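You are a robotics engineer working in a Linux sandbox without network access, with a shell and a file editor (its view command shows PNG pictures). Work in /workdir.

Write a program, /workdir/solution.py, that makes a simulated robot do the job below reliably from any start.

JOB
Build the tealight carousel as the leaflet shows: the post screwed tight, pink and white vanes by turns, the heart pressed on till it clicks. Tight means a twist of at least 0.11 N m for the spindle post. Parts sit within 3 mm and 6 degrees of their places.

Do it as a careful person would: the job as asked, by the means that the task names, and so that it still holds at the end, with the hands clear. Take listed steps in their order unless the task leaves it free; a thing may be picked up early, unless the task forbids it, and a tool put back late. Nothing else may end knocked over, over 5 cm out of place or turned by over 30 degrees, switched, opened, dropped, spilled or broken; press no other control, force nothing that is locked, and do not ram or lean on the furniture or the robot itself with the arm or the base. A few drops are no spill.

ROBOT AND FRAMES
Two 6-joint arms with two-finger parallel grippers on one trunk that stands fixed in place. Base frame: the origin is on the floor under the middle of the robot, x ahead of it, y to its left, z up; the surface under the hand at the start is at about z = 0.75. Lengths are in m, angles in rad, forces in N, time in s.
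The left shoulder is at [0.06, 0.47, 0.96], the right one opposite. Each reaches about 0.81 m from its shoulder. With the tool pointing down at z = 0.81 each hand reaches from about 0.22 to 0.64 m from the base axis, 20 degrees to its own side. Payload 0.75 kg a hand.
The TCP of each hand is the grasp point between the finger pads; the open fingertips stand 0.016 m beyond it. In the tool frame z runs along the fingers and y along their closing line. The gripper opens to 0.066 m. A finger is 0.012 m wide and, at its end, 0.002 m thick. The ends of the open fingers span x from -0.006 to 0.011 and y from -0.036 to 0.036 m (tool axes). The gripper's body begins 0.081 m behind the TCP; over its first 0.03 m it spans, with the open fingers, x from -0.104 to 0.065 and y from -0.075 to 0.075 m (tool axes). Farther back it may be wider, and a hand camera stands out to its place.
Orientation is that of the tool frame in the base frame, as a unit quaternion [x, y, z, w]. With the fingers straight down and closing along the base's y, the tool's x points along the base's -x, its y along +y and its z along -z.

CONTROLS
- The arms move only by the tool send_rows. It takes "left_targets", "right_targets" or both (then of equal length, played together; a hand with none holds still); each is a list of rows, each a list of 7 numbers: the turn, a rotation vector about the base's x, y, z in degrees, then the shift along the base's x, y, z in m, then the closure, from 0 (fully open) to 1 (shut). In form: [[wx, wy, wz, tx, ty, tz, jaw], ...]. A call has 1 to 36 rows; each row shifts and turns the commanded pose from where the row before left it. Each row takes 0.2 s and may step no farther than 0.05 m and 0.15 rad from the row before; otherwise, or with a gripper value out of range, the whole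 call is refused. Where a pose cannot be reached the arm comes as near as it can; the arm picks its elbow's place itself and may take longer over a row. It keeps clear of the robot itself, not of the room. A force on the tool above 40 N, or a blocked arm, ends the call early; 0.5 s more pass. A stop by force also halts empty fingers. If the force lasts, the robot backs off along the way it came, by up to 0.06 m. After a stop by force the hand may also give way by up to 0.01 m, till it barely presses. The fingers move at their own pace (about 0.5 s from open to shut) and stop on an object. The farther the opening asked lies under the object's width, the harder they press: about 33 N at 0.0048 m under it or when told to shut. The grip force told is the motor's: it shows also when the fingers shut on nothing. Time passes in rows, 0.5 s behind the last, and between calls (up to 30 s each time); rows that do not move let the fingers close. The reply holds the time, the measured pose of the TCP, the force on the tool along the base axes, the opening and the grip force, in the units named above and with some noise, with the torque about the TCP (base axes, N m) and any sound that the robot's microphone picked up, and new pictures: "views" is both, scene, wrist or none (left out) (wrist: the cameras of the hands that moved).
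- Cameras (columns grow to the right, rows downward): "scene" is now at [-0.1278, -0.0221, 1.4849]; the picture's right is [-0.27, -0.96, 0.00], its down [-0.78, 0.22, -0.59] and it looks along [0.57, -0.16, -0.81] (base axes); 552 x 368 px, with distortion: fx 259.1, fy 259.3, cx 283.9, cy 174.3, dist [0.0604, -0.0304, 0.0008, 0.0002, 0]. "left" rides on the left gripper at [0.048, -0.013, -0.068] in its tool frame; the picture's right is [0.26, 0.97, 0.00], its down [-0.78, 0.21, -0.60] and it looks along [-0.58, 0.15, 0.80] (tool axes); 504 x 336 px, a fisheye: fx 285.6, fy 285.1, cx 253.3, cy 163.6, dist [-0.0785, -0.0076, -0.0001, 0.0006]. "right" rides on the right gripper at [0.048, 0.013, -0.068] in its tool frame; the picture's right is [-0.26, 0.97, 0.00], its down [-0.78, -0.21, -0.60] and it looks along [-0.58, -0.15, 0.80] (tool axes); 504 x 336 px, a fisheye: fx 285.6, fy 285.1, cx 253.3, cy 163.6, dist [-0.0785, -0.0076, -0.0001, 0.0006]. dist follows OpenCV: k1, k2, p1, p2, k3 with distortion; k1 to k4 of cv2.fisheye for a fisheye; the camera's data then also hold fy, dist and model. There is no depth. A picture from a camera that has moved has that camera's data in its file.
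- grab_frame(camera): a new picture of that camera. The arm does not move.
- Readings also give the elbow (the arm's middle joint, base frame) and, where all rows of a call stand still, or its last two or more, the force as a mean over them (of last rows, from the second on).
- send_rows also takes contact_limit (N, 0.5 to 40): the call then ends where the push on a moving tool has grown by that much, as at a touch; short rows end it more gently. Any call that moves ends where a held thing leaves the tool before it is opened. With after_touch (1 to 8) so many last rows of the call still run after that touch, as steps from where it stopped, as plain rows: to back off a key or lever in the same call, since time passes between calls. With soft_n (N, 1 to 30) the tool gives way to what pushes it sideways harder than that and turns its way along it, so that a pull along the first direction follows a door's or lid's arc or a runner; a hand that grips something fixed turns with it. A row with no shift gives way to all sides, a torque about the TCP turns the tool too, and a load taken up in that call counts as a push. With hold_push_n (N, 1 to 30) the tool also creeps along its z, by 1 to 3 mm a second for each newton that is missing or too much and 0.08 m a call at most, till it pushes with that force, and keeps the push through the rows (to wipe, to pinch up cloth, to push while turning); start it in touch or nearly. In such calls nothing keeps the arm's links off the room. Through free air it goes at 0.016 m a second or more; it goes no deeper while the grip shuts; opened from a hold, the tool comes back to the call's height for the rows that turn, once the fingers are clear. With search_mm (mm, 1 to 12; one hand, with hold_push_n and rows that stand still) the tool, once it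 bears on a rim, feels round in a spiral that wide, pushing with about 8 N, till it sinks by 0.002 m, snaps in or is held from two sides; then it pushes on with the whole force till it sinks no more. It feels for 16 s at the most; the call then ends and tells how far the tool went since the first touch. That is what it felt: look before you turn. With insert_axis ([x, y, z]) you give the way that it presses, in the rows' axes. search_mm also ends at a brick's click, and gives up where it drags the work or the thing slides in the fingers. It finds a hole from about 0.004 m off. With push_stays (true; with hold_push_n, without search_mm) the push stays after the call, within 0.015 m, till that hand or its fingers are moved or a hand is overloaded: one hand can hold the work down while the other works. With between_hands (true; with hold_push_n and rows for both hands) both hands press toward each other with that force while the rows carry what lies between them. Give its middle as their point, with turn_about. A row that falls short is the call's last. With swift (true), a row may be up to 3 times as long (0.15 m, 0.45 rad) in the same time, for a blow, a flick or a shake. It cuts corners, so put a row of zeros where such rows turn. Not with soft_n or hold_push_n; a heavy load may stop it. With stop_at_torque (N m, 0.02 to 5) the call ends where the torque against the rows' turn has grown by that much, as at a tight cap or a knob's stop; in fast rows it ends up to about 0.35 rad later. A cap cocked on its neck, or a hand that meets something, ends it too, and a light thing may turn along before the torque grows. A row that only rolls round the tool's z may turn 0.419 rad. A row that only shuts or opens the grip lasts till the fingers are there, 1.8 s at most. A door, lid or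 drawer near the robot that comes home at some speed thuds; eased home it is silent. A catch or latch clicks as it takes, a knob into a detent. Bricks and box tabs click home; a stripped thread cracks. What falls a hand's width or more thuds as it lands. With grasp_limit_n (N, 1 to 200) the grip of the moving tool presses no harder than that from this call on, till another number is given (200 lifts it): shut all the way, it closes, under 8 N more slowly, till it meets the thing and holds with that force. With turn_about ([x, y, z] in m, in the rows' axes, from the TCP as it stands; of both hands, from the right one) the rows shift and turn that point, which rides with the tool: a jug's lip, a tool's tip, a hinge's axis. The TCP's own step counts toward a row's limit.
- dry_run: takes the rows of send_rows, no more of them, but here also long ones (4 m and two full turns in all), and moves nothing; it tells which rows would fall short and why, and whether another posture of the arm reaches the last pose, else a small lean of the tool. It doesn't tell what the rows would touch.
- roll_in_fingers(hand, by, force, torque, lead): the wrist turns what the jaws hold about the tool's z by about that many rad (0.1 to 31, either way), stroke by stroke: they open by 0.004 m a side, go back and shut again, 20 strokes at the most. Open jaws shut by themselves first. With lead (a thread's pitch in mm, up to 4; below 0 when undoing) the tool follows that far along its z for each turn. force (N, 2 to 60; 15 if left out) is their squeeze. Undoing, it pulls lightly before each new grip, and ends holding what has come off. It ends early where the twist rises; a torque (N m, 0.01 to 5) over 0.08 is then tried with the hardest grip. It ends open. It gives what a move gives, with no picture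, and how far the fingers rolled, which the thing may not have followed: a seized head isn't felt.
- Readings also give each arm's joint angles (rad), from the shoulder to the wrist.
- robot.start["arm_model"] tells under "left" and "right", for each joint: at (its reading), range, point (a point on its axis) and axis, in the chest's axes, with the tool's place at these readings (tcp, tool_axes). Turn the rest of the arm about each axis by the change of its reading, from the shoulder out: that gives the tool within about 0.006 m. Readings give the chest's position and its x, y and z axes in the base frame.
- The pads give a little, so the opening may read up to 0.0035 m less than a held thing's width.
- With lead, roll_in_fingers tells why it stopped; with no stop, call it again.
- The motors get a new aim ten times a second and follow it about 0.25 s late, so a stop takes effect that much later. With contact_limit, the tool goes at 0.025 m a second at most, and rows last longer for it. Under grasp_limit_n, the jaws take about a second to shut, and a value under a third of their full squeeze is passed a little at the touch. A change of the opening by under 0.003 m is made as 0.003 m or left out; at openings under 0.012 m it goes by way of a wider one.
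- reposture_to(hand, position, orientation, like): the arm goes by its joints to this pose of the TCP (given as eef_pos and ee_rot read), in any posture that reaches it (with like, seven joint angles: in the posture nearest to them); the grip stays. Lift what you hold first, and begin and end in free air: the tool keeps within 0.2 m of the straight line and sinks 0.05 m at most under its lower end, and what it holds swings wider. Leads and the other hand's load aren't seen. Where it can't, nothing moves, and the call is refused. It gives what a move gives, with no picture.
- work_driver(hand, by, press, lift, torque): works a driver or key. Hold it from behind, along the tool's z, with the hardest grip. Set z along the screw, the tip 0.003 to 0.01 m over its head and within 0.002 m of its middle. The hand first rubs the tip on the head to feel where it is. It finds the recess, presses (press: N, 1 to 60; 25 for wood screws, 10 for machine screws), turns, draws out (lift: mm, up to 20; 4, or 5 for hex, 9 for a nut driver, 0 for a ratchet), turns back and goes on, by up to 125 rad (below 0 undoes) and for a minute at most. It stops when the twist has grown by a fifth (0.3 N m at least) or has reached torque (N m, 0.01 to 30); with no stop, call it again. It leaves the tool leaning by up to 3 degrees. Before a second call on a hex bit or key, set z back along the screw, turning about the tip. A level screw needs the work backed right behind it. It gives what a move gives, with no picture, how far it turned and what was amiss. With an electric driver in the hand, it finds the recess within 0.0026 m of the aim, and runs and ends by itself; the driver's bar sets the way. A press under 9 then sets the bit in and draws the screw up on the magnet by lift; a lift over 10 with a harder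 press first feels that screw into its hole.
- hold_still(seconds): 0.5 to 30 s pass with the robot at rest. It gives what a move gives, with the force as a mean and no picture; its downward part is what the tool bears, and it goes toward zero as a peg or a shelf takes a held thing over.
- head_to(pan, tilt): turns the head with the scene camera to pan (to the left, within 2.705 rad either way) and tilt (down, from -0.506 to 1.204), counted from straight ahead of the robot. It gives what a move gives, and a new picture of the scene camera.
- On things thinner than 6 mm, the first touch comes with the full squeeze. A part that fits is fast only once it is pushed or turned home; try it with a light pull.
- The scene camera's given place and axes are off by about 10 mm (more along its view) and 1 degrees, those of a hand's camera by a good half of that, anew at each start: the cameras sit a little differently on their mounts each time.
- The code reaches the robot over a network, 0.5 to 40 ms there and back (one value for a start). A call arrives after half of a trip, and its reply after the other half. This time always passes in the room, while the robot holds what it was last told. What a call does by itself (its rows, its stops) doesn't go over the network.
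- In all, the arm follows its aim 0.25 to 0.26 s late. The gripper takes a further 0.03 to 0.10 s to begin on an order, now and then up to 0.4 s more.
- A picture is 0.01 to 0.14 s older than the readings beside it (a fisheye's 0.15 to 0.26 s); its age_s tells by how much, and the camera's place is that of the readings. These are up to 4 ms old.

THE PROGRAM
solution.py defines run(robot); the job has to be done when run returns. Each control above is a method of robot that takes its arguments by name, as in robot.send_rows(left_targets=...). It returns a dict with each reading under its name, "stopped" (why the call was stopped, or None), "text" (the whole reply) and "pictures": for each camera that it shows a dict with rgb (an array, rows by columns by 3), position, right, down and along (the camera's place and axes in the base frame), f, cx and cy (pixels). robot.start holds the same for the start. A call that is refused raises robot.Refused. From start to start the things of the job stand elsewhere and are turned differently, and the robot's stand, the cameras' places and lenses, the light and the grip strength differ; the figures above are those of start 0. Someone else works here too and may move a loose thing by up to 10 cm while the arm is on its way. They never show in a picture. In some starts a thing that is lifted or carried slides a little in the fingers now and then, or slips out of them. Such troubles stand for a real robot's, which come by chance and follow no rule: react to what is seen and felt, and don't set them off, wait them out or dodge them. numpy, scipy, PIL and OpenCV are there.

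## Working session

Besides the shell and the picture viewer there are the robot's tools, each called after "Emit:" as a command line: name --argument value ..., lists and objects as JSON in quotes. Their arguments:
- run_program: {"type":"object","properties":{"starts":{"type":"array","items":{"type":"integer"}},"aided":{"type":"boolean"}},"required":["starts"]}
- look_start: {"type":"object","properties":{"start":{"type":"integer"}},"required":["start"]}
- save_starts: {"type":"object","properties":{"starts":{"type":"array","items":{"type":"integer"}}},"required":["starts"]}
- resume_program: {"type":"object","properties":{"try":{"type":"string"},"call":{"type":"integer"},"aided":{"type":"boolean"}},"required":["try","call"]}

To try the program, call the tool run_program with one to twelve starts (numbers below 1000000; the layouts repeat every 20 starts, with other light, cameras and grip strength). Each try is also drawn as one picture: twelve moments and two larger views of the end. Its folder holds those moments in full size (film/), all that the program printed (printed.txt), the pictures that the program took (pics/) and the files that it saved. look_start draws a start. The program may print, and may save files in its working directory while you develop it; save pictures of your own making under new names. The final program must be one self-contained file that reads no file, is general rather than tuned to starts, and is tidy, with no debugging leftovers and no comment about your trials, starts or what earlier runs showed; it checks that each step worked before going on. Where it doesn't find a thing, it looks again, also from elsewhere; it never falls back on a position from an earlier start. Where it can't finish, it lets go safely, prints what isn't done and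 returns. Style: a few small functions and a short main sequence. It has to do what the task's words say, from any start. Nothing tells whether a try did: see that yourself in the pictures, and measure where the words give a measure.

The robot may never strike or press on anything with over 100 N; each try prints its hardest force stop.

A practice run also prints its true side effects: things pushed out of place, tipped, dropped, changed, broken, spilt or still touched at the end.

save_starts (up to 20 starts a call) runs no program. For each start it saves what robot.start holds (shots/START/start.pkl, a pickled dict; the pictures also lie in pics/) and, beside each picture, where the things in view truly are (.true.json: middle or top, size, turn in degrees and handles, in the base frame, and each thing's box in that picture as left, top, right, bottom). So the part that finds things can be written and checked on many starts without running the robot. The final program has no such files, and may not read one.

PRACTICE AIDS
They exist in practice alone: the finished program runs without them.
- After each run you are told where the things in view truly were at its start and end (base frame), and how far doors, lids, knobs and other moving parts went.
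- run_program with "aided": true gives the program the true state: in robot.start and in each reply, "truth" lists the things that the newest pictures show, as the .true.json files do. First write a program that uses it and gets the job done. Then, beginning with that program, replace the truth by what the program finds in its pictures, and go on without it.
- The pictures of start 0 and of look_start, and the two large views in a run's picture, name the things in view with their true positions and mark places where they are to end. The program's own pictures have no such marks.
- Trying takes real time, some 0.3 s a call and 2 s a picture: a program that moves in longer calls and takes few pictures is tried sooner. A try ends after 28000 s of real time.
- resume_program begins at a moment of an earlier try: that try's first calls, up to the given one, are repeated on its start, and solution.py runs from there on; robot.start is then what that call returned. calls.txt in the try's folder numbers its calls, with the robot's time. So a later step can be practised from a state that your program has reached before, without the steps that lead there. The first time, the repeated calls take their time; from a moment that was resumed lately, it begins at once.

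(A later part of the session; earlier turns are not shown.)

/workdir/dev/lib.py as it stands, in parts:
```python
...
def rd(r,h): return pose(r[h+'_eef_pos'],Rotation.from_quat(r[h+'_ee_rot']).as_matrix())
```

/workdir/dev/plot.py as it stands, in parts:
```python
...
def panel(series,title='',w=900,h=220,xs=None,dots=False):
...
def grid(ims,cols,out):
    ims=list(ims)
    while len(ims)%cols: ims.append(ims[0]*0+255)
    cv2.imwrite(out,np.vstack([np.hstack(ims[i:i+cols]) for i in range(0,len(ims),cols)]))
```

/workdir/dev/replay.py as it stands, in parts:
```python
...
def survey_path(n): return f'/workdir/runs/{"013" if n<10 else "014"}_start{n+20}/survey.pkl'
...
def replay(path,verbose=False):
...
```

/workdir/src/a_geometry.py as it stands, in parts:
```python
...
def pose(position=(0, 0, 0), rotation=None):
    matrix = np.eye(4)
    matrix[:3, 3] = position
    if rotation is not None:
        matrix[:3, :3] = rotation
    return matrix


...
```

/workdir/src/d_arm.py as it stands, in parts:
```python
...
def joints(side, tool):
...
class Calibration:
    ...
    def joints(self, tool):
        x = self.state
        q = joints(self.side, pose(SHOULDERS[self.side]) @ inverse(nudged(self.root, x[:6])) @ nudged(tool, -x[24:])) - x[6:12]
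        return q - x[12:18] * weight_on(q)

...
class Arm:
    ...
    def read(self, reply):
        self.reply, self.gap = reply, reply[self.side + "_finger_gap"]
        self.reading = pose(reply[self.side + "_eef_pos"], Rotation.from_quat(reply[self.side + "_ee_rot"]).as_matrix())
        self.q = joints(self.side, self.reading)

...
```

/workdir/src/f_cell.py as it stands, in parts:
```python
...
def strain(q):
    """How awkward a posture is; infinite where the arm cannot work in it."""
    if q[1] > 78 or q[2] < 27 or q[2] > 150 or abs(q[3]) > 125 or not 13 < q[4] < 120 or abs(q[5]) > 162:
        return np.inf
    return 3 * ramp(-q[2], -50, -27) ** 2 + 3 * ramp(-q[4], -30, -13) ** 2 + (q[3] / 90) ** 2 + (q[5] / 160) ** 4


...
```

Emit:
run_program --starts '[1,7]' --aided true

```text
start 1: the program ran to its end; ended at 153 s after 187 calls; force stops 0; side effects: none; picture: runs/015_start1/film.png
truly, at the start (base frame, m): pink tealight middle [0.353, 0.184, 0.77], turned -138.0 degrees; pink tealight middle [0.387, 0.061, 0.77], turned -32.0 degrees; pink tealight middle [0.375, -0.016, 0.77], turned 121.0 degrees; pink tealight middle [0.335, -0.115, 0.766], turned -76.0 degrees; rotor hub middle [0.394, -0.226, 0.768], turned -92.0 degrees; pink vane middle [0.54, -0.14, 0.77], turned 167.0 degrees; white vane middle [0.508, 0.171, 0.77], turned -157.0 degrees; pink vane middle [0.539, 0.346, 0.77], turned 68.0 degrees; white vane middle [0.506, -0.197, 0.78], turned 0.0 degrees; pink vane middle [0.528, -0.288, 0.766], turned -132.0 degrees; white vane middle [0.431, 0.377, 0.77], turned -156.0 degrees; spindle post middle [0.63, 0.185, 0.828], turned -90.0 degrees; heart finial middle [0.665, -0.281, 0.767], turned 36.0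 degrees; carousel kit board middle [0.52, 0.035, 0.764], turned -90.0 degrees; carousel plinth middle [0.54, 0.035, 0.775], turned -90.0 degrees
truly, at the end (base frame, m): pink tealight middle [0.353, 0.184, 0.77], turned -138.0 degrees; pink tealight middle [0.387, 0.061, 0.77], turned -32.0 degrees; pink tealight middle [0.375, -0.016, 0.77], turned 121.0 degrees; pink tealight middle [0.335, -0.115, 0.766], turned -76.0 degrees; rotor hub middle [0.394, -0.226, 0.768], turned -92.0 degrees; pink vane middle [0.54, -0.14, 0.77], turned 167.0 degrees; white vane middle [0.508, 0.171, 0.77], turned -157.0 degrees; pink vane middle [0.539, 0.346, 0.77], turned 68.0 degrees; white vane middle [0.506, -0.197, 0.78], turned 0.0 degrees; pink vane middle [0.528, -0.288, 0.766], turned -132.0 degrees; white vane middle [0.431, 0.377, 0.77], turned -156.0 degrees; spindle post middle [0.63, 0.185, 0.828], turned -90.0 degrees; heart finial middle [0.665, -0.281, 0.767], turned 36.0 degrees; carousel plinth middle [0.54, 0.035, 0.775], turned -90.0 degrees; carousel kit board middle [0.52, 0.035, 0.764], turned -90.0 degrees; carousel leaflet middle [0.83, 0.009, 0.883], turned -94.0 degrees

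start 7: the program ran to its end; ended at 152 s after 187 calls; force stops 0; side effects: none; picture: runs/015_start7/film.png
truly, at the start (base frame, m): pink tealight middle [0.418, 0.132, 0.77], turned -114.0 degrees; pink tealight middle [0.416, 0.004, 0.77], turned -76.0 degrees; pink tealight middle [0.394, -0.097, 0.77], turned 113.0 degrees; pink tealight middle [0.415, -0.176, 0.77], turned -60.0 degrees; rotor hub middle [0.64, -0.189, 0.768], turned -146.0 degrees; pink vane middle [0.506, -0.185, 0.78], turned 0.0 degrees; white vane middle [0.501, 0.108, 0.77], turned -173.0 degrees; pink vane middle [0.506, 0.217, 0.78], turned 0.0 degrees; white vane middle [0.506, -0.247, 0.78], turned 0.0 degrees; pink vane middle [0.546, -0.368, 0.764], turned -114.0 degrees; white vane middle [0.555, 0.342, 0.764], turned 117.0 degrees; spindle post middle [0.63, 0.135, 0.828], turned -90.0 degrees; heart finial middle [0.425, -0.264, 0.767], turned 114.0 degrees; carousel kit board middle [0.52, -0.015, 0.764], turned -90.0 degrees; carousel plinth middle [0.54, -0.015, 0.775], turned -90.0 degrees
truly, at the end (base frame, m): pink tealight middle [0.418, 0.132, 0.77], turned -114.0 degrees; pink tealight middle [0.416, 0.004, 0.77], turned -76.0 degrees; pink tealight middle [0.394, -0.097, 0.77], turned 113.0 degrees; pink tealight middle [0.415, -0.176, 0.77], turned -60.0 degrees; rotor hub middle [0.64, -0.189, 0.768], turned -146.0 degrees; pink vane middle [0.506, -0.185, 0.78], turned 0.0 degrees; white vane middle [0.501, 0.108, 0.77], turned -173.0 degrees; pink vane middle [0.506, 0.217, 0.78], turned 0.0 degrees; white vane middle [0.506, -0.247, 0.78], turned 0.0 degrees; pink vane middle [0.546, -0.368, 0.764], turned -114.0 degrees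; white vane middle [0.555, 0.342, 0.764], turned 117.0 degrees; spindle post middle [0.63, 0.135, 0.828], turned -90.0 degrees; heart finial middle [0.425, -0.264, 0.767], turned 114.0 degrees; carousel plinth middle [0.54, -0.015, 0.775], turned -90.0 degrees; carousel kit board middle [0.52, -0.015, 0.764], turned -90.0 degrees; carousel leaflet middle [0.818, -0.041, 0.883], turned -86.0 degrees
```

```bash
cd /workdir && rm -f v/*.png && head -20 runs/015_start1/log.txt | cut -c1-200; cat > dev/t25.py <<'E'
exec(open('/workdir/dev/lib.py').read())
LL=sum([pickle.load(open(f,'rb')) for f in sorted(glob.glob('runs/015_*/log.pkl'))],[])
print([round(np.mean([l[5] for l in L]),2) for L in LL], np.diff([l[0] for l in LL[0]]).round(1))
ims=[]
for j in range(6):
    xs,ys=[],[]
    for L in LL[:6]:
        c=np.array([l[1] for l in L]); q=np.array([l[2] for l in L]); xs.append((c[1:]-q[:-1])[:,j]); ys.append((c[1:]-q[1:])[:,j])
    ims.append(panel(ys,f'joint {j}: (c-q after) vs (c-q before)',700,330,[np.clip(x,-2.5,2.5) for x in xs],True))
grid(ims,2,'v/a.png')
E
python3 dev/t25.py
```

```text
time: 9.3
left_eef_pos: [0.5275, 0.0695, 0.9476]
left_ee_rot: [0.327, 0.887, -0.116, 0.303]
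left_ft_force: [-7.6, 5.6, -1.9]
left_wrist_torque: [-0.08, -0.09, 0.07]
left_finger_gap: 0.0661
left_gripper_force: 0.1
left_joint angles: [0.705, 0.536, 0.0, 1.314, 0.012, 0.632, -0.009]
left_elbow: [0.2159, 0.337, 1.188]
right_eef_pos: [0.3591, -0.3703, 1.0077]
right_ee_rot: [-0.174, 0.985, -0.002, 0.003]
right_ft_force: [-0.6, 0.3, -0.8]
right_wrist_torque: [-0.07, -0.01, 0.08]
right_finger_gap: 0.0661
right_gripper_force: 0.0
right_joint angles: [0.326, -0.131, 0.0, 1.895, -0.005, 1.374, -0.024]
right_elbow: [0.0791, -0.4638, 1.2649]
chest position: [0.0, -0.0002, 0.96]
chest axes: [[1.0, 0.0, 0.0], [0.0, 1.0, 0.0], [0.0, 0.0, 1.0]]
head pan, tilt: [-0.002, 0.901]
[np.float64(0.74), np.float64(0.71), np.float64(0.74), np.float64(0.75), np.float64(0.74), np.float64(0.72), np.float64(0.7), np.float64(0.74)] [0.7 0.8 0.7 0.7 0.8 0.7 0.7 0.8 0.7 0.8 0.7 0.8 0.7 0.7 0.8 0.8 0.7 0.7 0.8 0.7 0.8 0.7 0.7 0.8 0.7 0.8 0.7 0.7 0.8 0.7 0.7 0.8 0.7 0.7 0.8 0.8 0.7 0.7 0.8 0.7 0.8 0.8 0.7 0.7]
```

View /workdir/v/a.png

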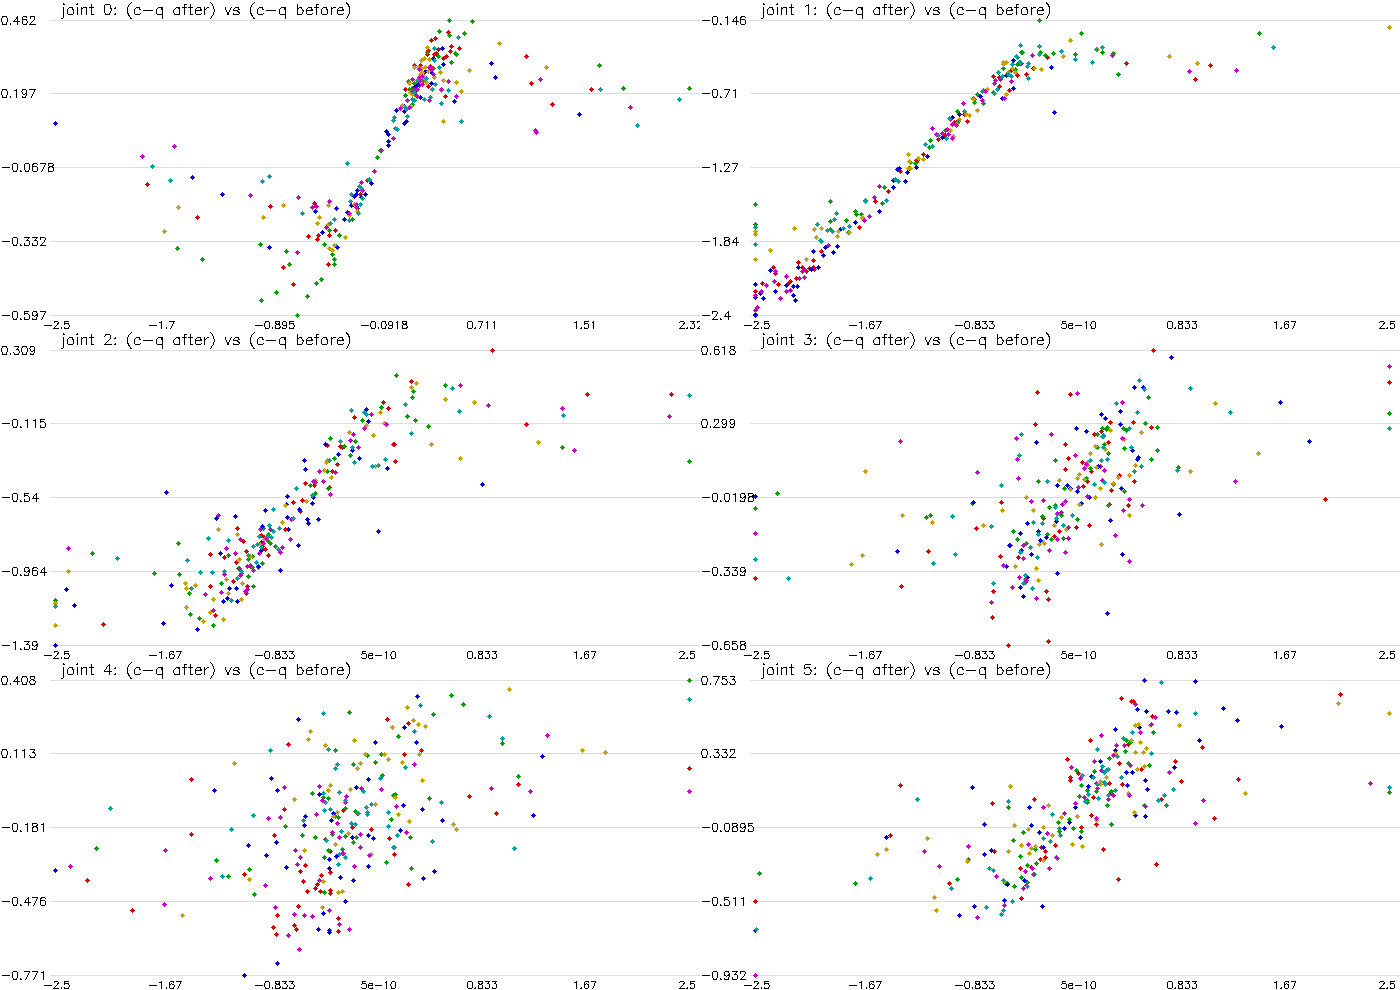

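```bash
cd /workdir && rm -f v/*.png && cat > dev/t25.py <<'E'
exec(open('/workdir/dev/lib.py').read())
LL=sum([pickle.load(open(f,'rb')) for f in sorted(glob.glob('runs/015_*/log.pkl'))],[])
ims=[]
for i in (0,6):
  L=LL[i]; c=np.array([l[1] for l in L]); q=np.array([l[2] for l in L]); e=np.degrees(np.array([l[3] for l in L]))[:,[0,1,3,4,5,6]]
  for j in range(6):
    sg=np.sign(np.corrcoef(q[:,j],e[:,j])[0,1]); ee=sg*e[:,j]; ee+=(q[:,j]-ee).mean()
    ims.append(panel([c[:36,j]-(c-q)[:,j].mean(),q[:36,j],ee[:36]],f'{i} joint {j} red cmd, green pose, blue enc; std {np.std(q[:,j]-ee):.3f}',760,230))
grid([ims[k//2+6*(k%2)] for k in range(12)],2,'v/a.png')
E
python3 dev/t25.py
```

```text
(no output)
```

View /workdir/v/a.png

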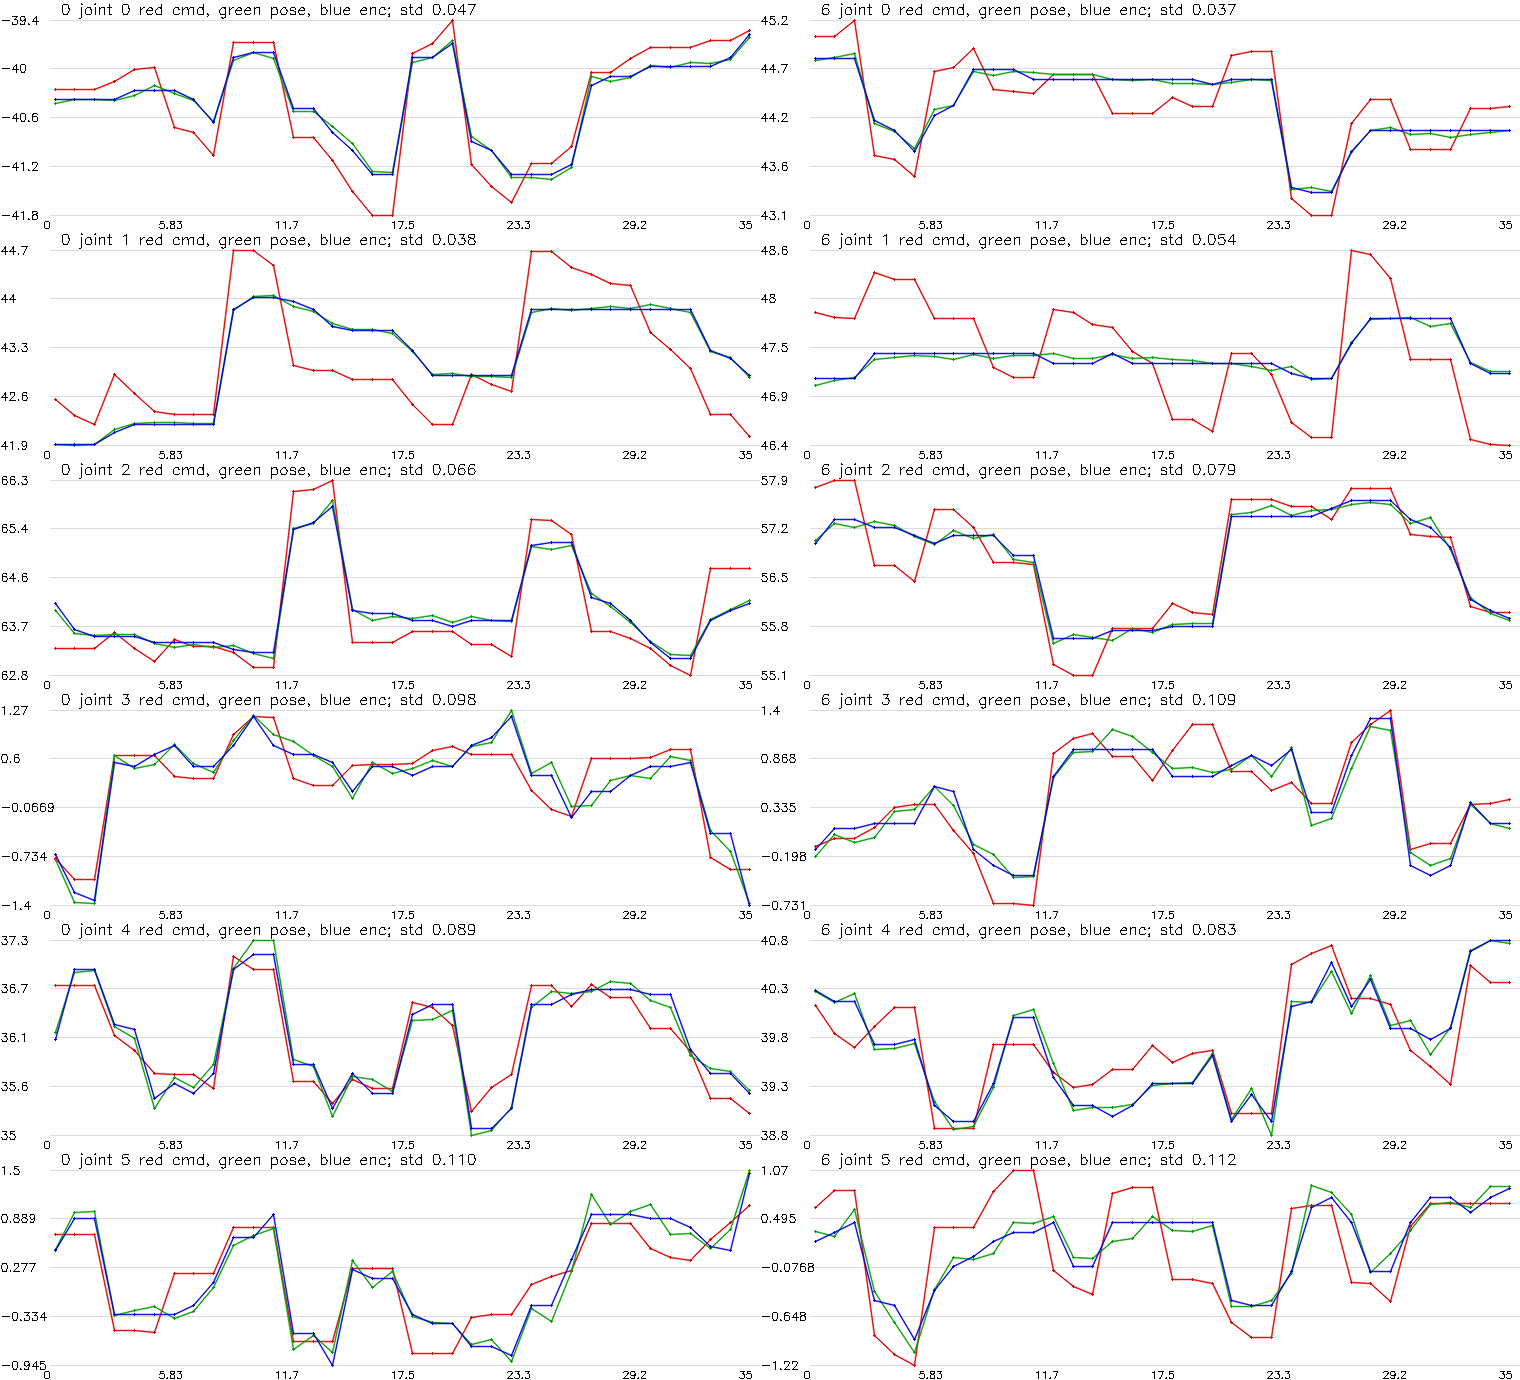

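```bash
cd /workdir
cat > dev/t26.py <<'E'
exec(open('/workdir/dev/replay.py').read())
S=VANES['pink']; H=ConvexHull(S.corners); com=np.array([27.3,0,5.2])*MM
from scipy.spatial import Delaunay
seen=[]
for tri,eq in zip(H.simplices,H.equations):
    n=eq[:3]; p=com-(com@n+eq[3])*n; A=np.r_[S.corners[tri].T,np.ones((1,3))]; w=np.linalg.lstsq(A,np.r_[p,1],rcond=None)[0]
    if w.min()>-1e-6:
        u=-n; print('roll %.0f pitch %.0f origin z %.1f com z %.1f'%(np.degrees(np.arctan2(u[1],u[2])),-np.degrees(np.arcsin(u[0])),-eq[3]*1000,-(com@n+eq[3])*1000),w.round(2))
R=[]
for n in range(20):
    for k,a in pickle.load(open(f'd4/parts{n}.pkl','rb')):
        if 'vane' in k: u=a[2,:3]; R.append((round(np.degrees(np.arctan2(u[1],u[2]))),round(-np.degrees(np.arcsin(u[0]))),round(a[2,3]*1000),n))
print([r for r in sorted(R) if not(abs(r[0]+75)<4 and abs(r[1]+6)<3) and not(abs(r[0])<4 and r[2]>18)])
# encoder mapping
for h in SHOULDERS:
    Q=[];E=[]
    for n in range(20):
        for o in pickle.load(open(survey_path(n),'rb'))[0]:
            if o['side']==h: Q.append(joints(h,rd(o['reply'],h))); E.append(np.degrees(o['reply'][h+'_joint angles'])[[0,1,3,4,5,6]])
    Q=np.array(Q);E=np.array(E)
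    for j in range(6): p=np.polyfit(E[:,j],Q[:,j],1); print(h,j,p,np.std(Q[:,j]-np.polyval(p,E[:,j])).round(3))
# reachable azimuth
for D in (.577,.64,.72):
  for z in (.79,.845,.90):
    print(D,z,[(t,max([a for a in range(0,120,5) if all(strain(joints('right',pose(SHOULDERS['right']*[1,1,0]+[D,0,z])@aim(b,t)@pose(-PAD)))<4 for b in range(0,a+1,5))]+[-1])) for t in (20,30,35,40,50,60,70)])
E
python3 dev/t26.py
```

```text
roll 31 pitch 0 origin z 12.9 com z 17.4 [0.38 0.47 0.15]
roll 169 pitch 0 origin z 13.3 com z 8.2 [0.14 0.66 0.19]
roll 133 pitch -0 origin z 12.1 com z 8.5 [0.11 0.75 0.15]
roll -74 pitch -6 origin z 7.2 com z 11.3 [0.37 0.44 0.19]
roll 146 pitch 7 origin z 16.3 com z 8.8 [0.01 0.   0.99]
roll -38 pitch 11 origin z 12.8 com z 11.5 [0.63 0.28 0.09]
roll -28 pitch 14 origin z 13.6 com z 11.5 [0.63 0.32 0.05]
roll 180 pitch -90 origin z 4.2 com z 31.5 [0.5  0.41 0.09]
[(-82, -3, 6, 0), (-49, 14, 12, 8), (-39, 11, 14, 4), (-39, 11, 14, 14), (-38, 11, 13, 13), (-38, 11, 13, 18), (-38, 11, 14, 1), (-38, 11, 14, 8), (-38, 11, 14, 9), (-38, 11, 14, 14), (-37, 11, 13, 8), (-36, 15, 13, 7), (-33, 5, 5, 18), (-30, 13, 13, 19), (-30, 21, 14, 17), (-29, -3, 15, 17), (-28, -1, 14, 4), (-26, -3, 13, 9), (-26, -2, 14, 17), (-18, 17, 15, 7), (-4, 1, 21, 17), (-1, 16, 15, 12), (0, 8, 15, 2), (3, 8, 15, 6), (24, 11, 26, 11), (169, 0, 14, 19)]
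left 0 [-1.     0.004] 0.041
left 1 [ 1.    11.224] 0.049
left 2 [  1.    -11.151] 0.077
left 3 [-1.002  0.004] 0.07
left 4 [ 1.    -0.033] 0.084
left 5 [-1.001 -0.045] 0.075
right 0 [1.    0.003] 0.041
right 1 [ 0.999 11.248] 0.052
right 2 [  0.999 -11.075] 0.079
right 3 [ 0.997 -0.013] 0.07
right 4 [ 1.    -0.045] 0.083
right 5 [1.001 0.05 ] 0.069
0.577 0.79 [(20, 95), (30, 90), (35, 90), (40, -1), (50, -1), (60, -1), (70, -1)]
0.577 0.845 [(20, 90), (30, 85), (35, 85), (40, 85), (50, -1), (60, -1), (70, -1)]
0.577 0.9 [(20, 80), (30, 80), (35, 80), (40, 80), (50, -1), (60, -1), (70, -1)]
0.64 0.79 [(20, 35), (30, 55), (35, 55), (40, 60), (50, -1), (60, -1), (70, -1)]
0.64 0.845 [(20, 30), (30, 50), (35, 55), (40, 60), (50, -1), (60, -1), (70, -1)]
0.64 0.9 [(20, 10), (30, 45), (35, 50), (40, 55), (50, -1), (60, -1), (70, -1)]
0.72 0.79 [(20, -1), (30, -1), (35, -1), (40, 10), (50, 25), (60, -1), (70, -1)]
0.72 0.845 [(20, -1), (30, -1), (35, -1), (40, 0), (50, 30), (60, -1), (70, -1)]
0.72 0.9 [(20, -1), (30, -1), (35, -1), (40, -1), (50, 25), (60, -1), (70, -1)]
```

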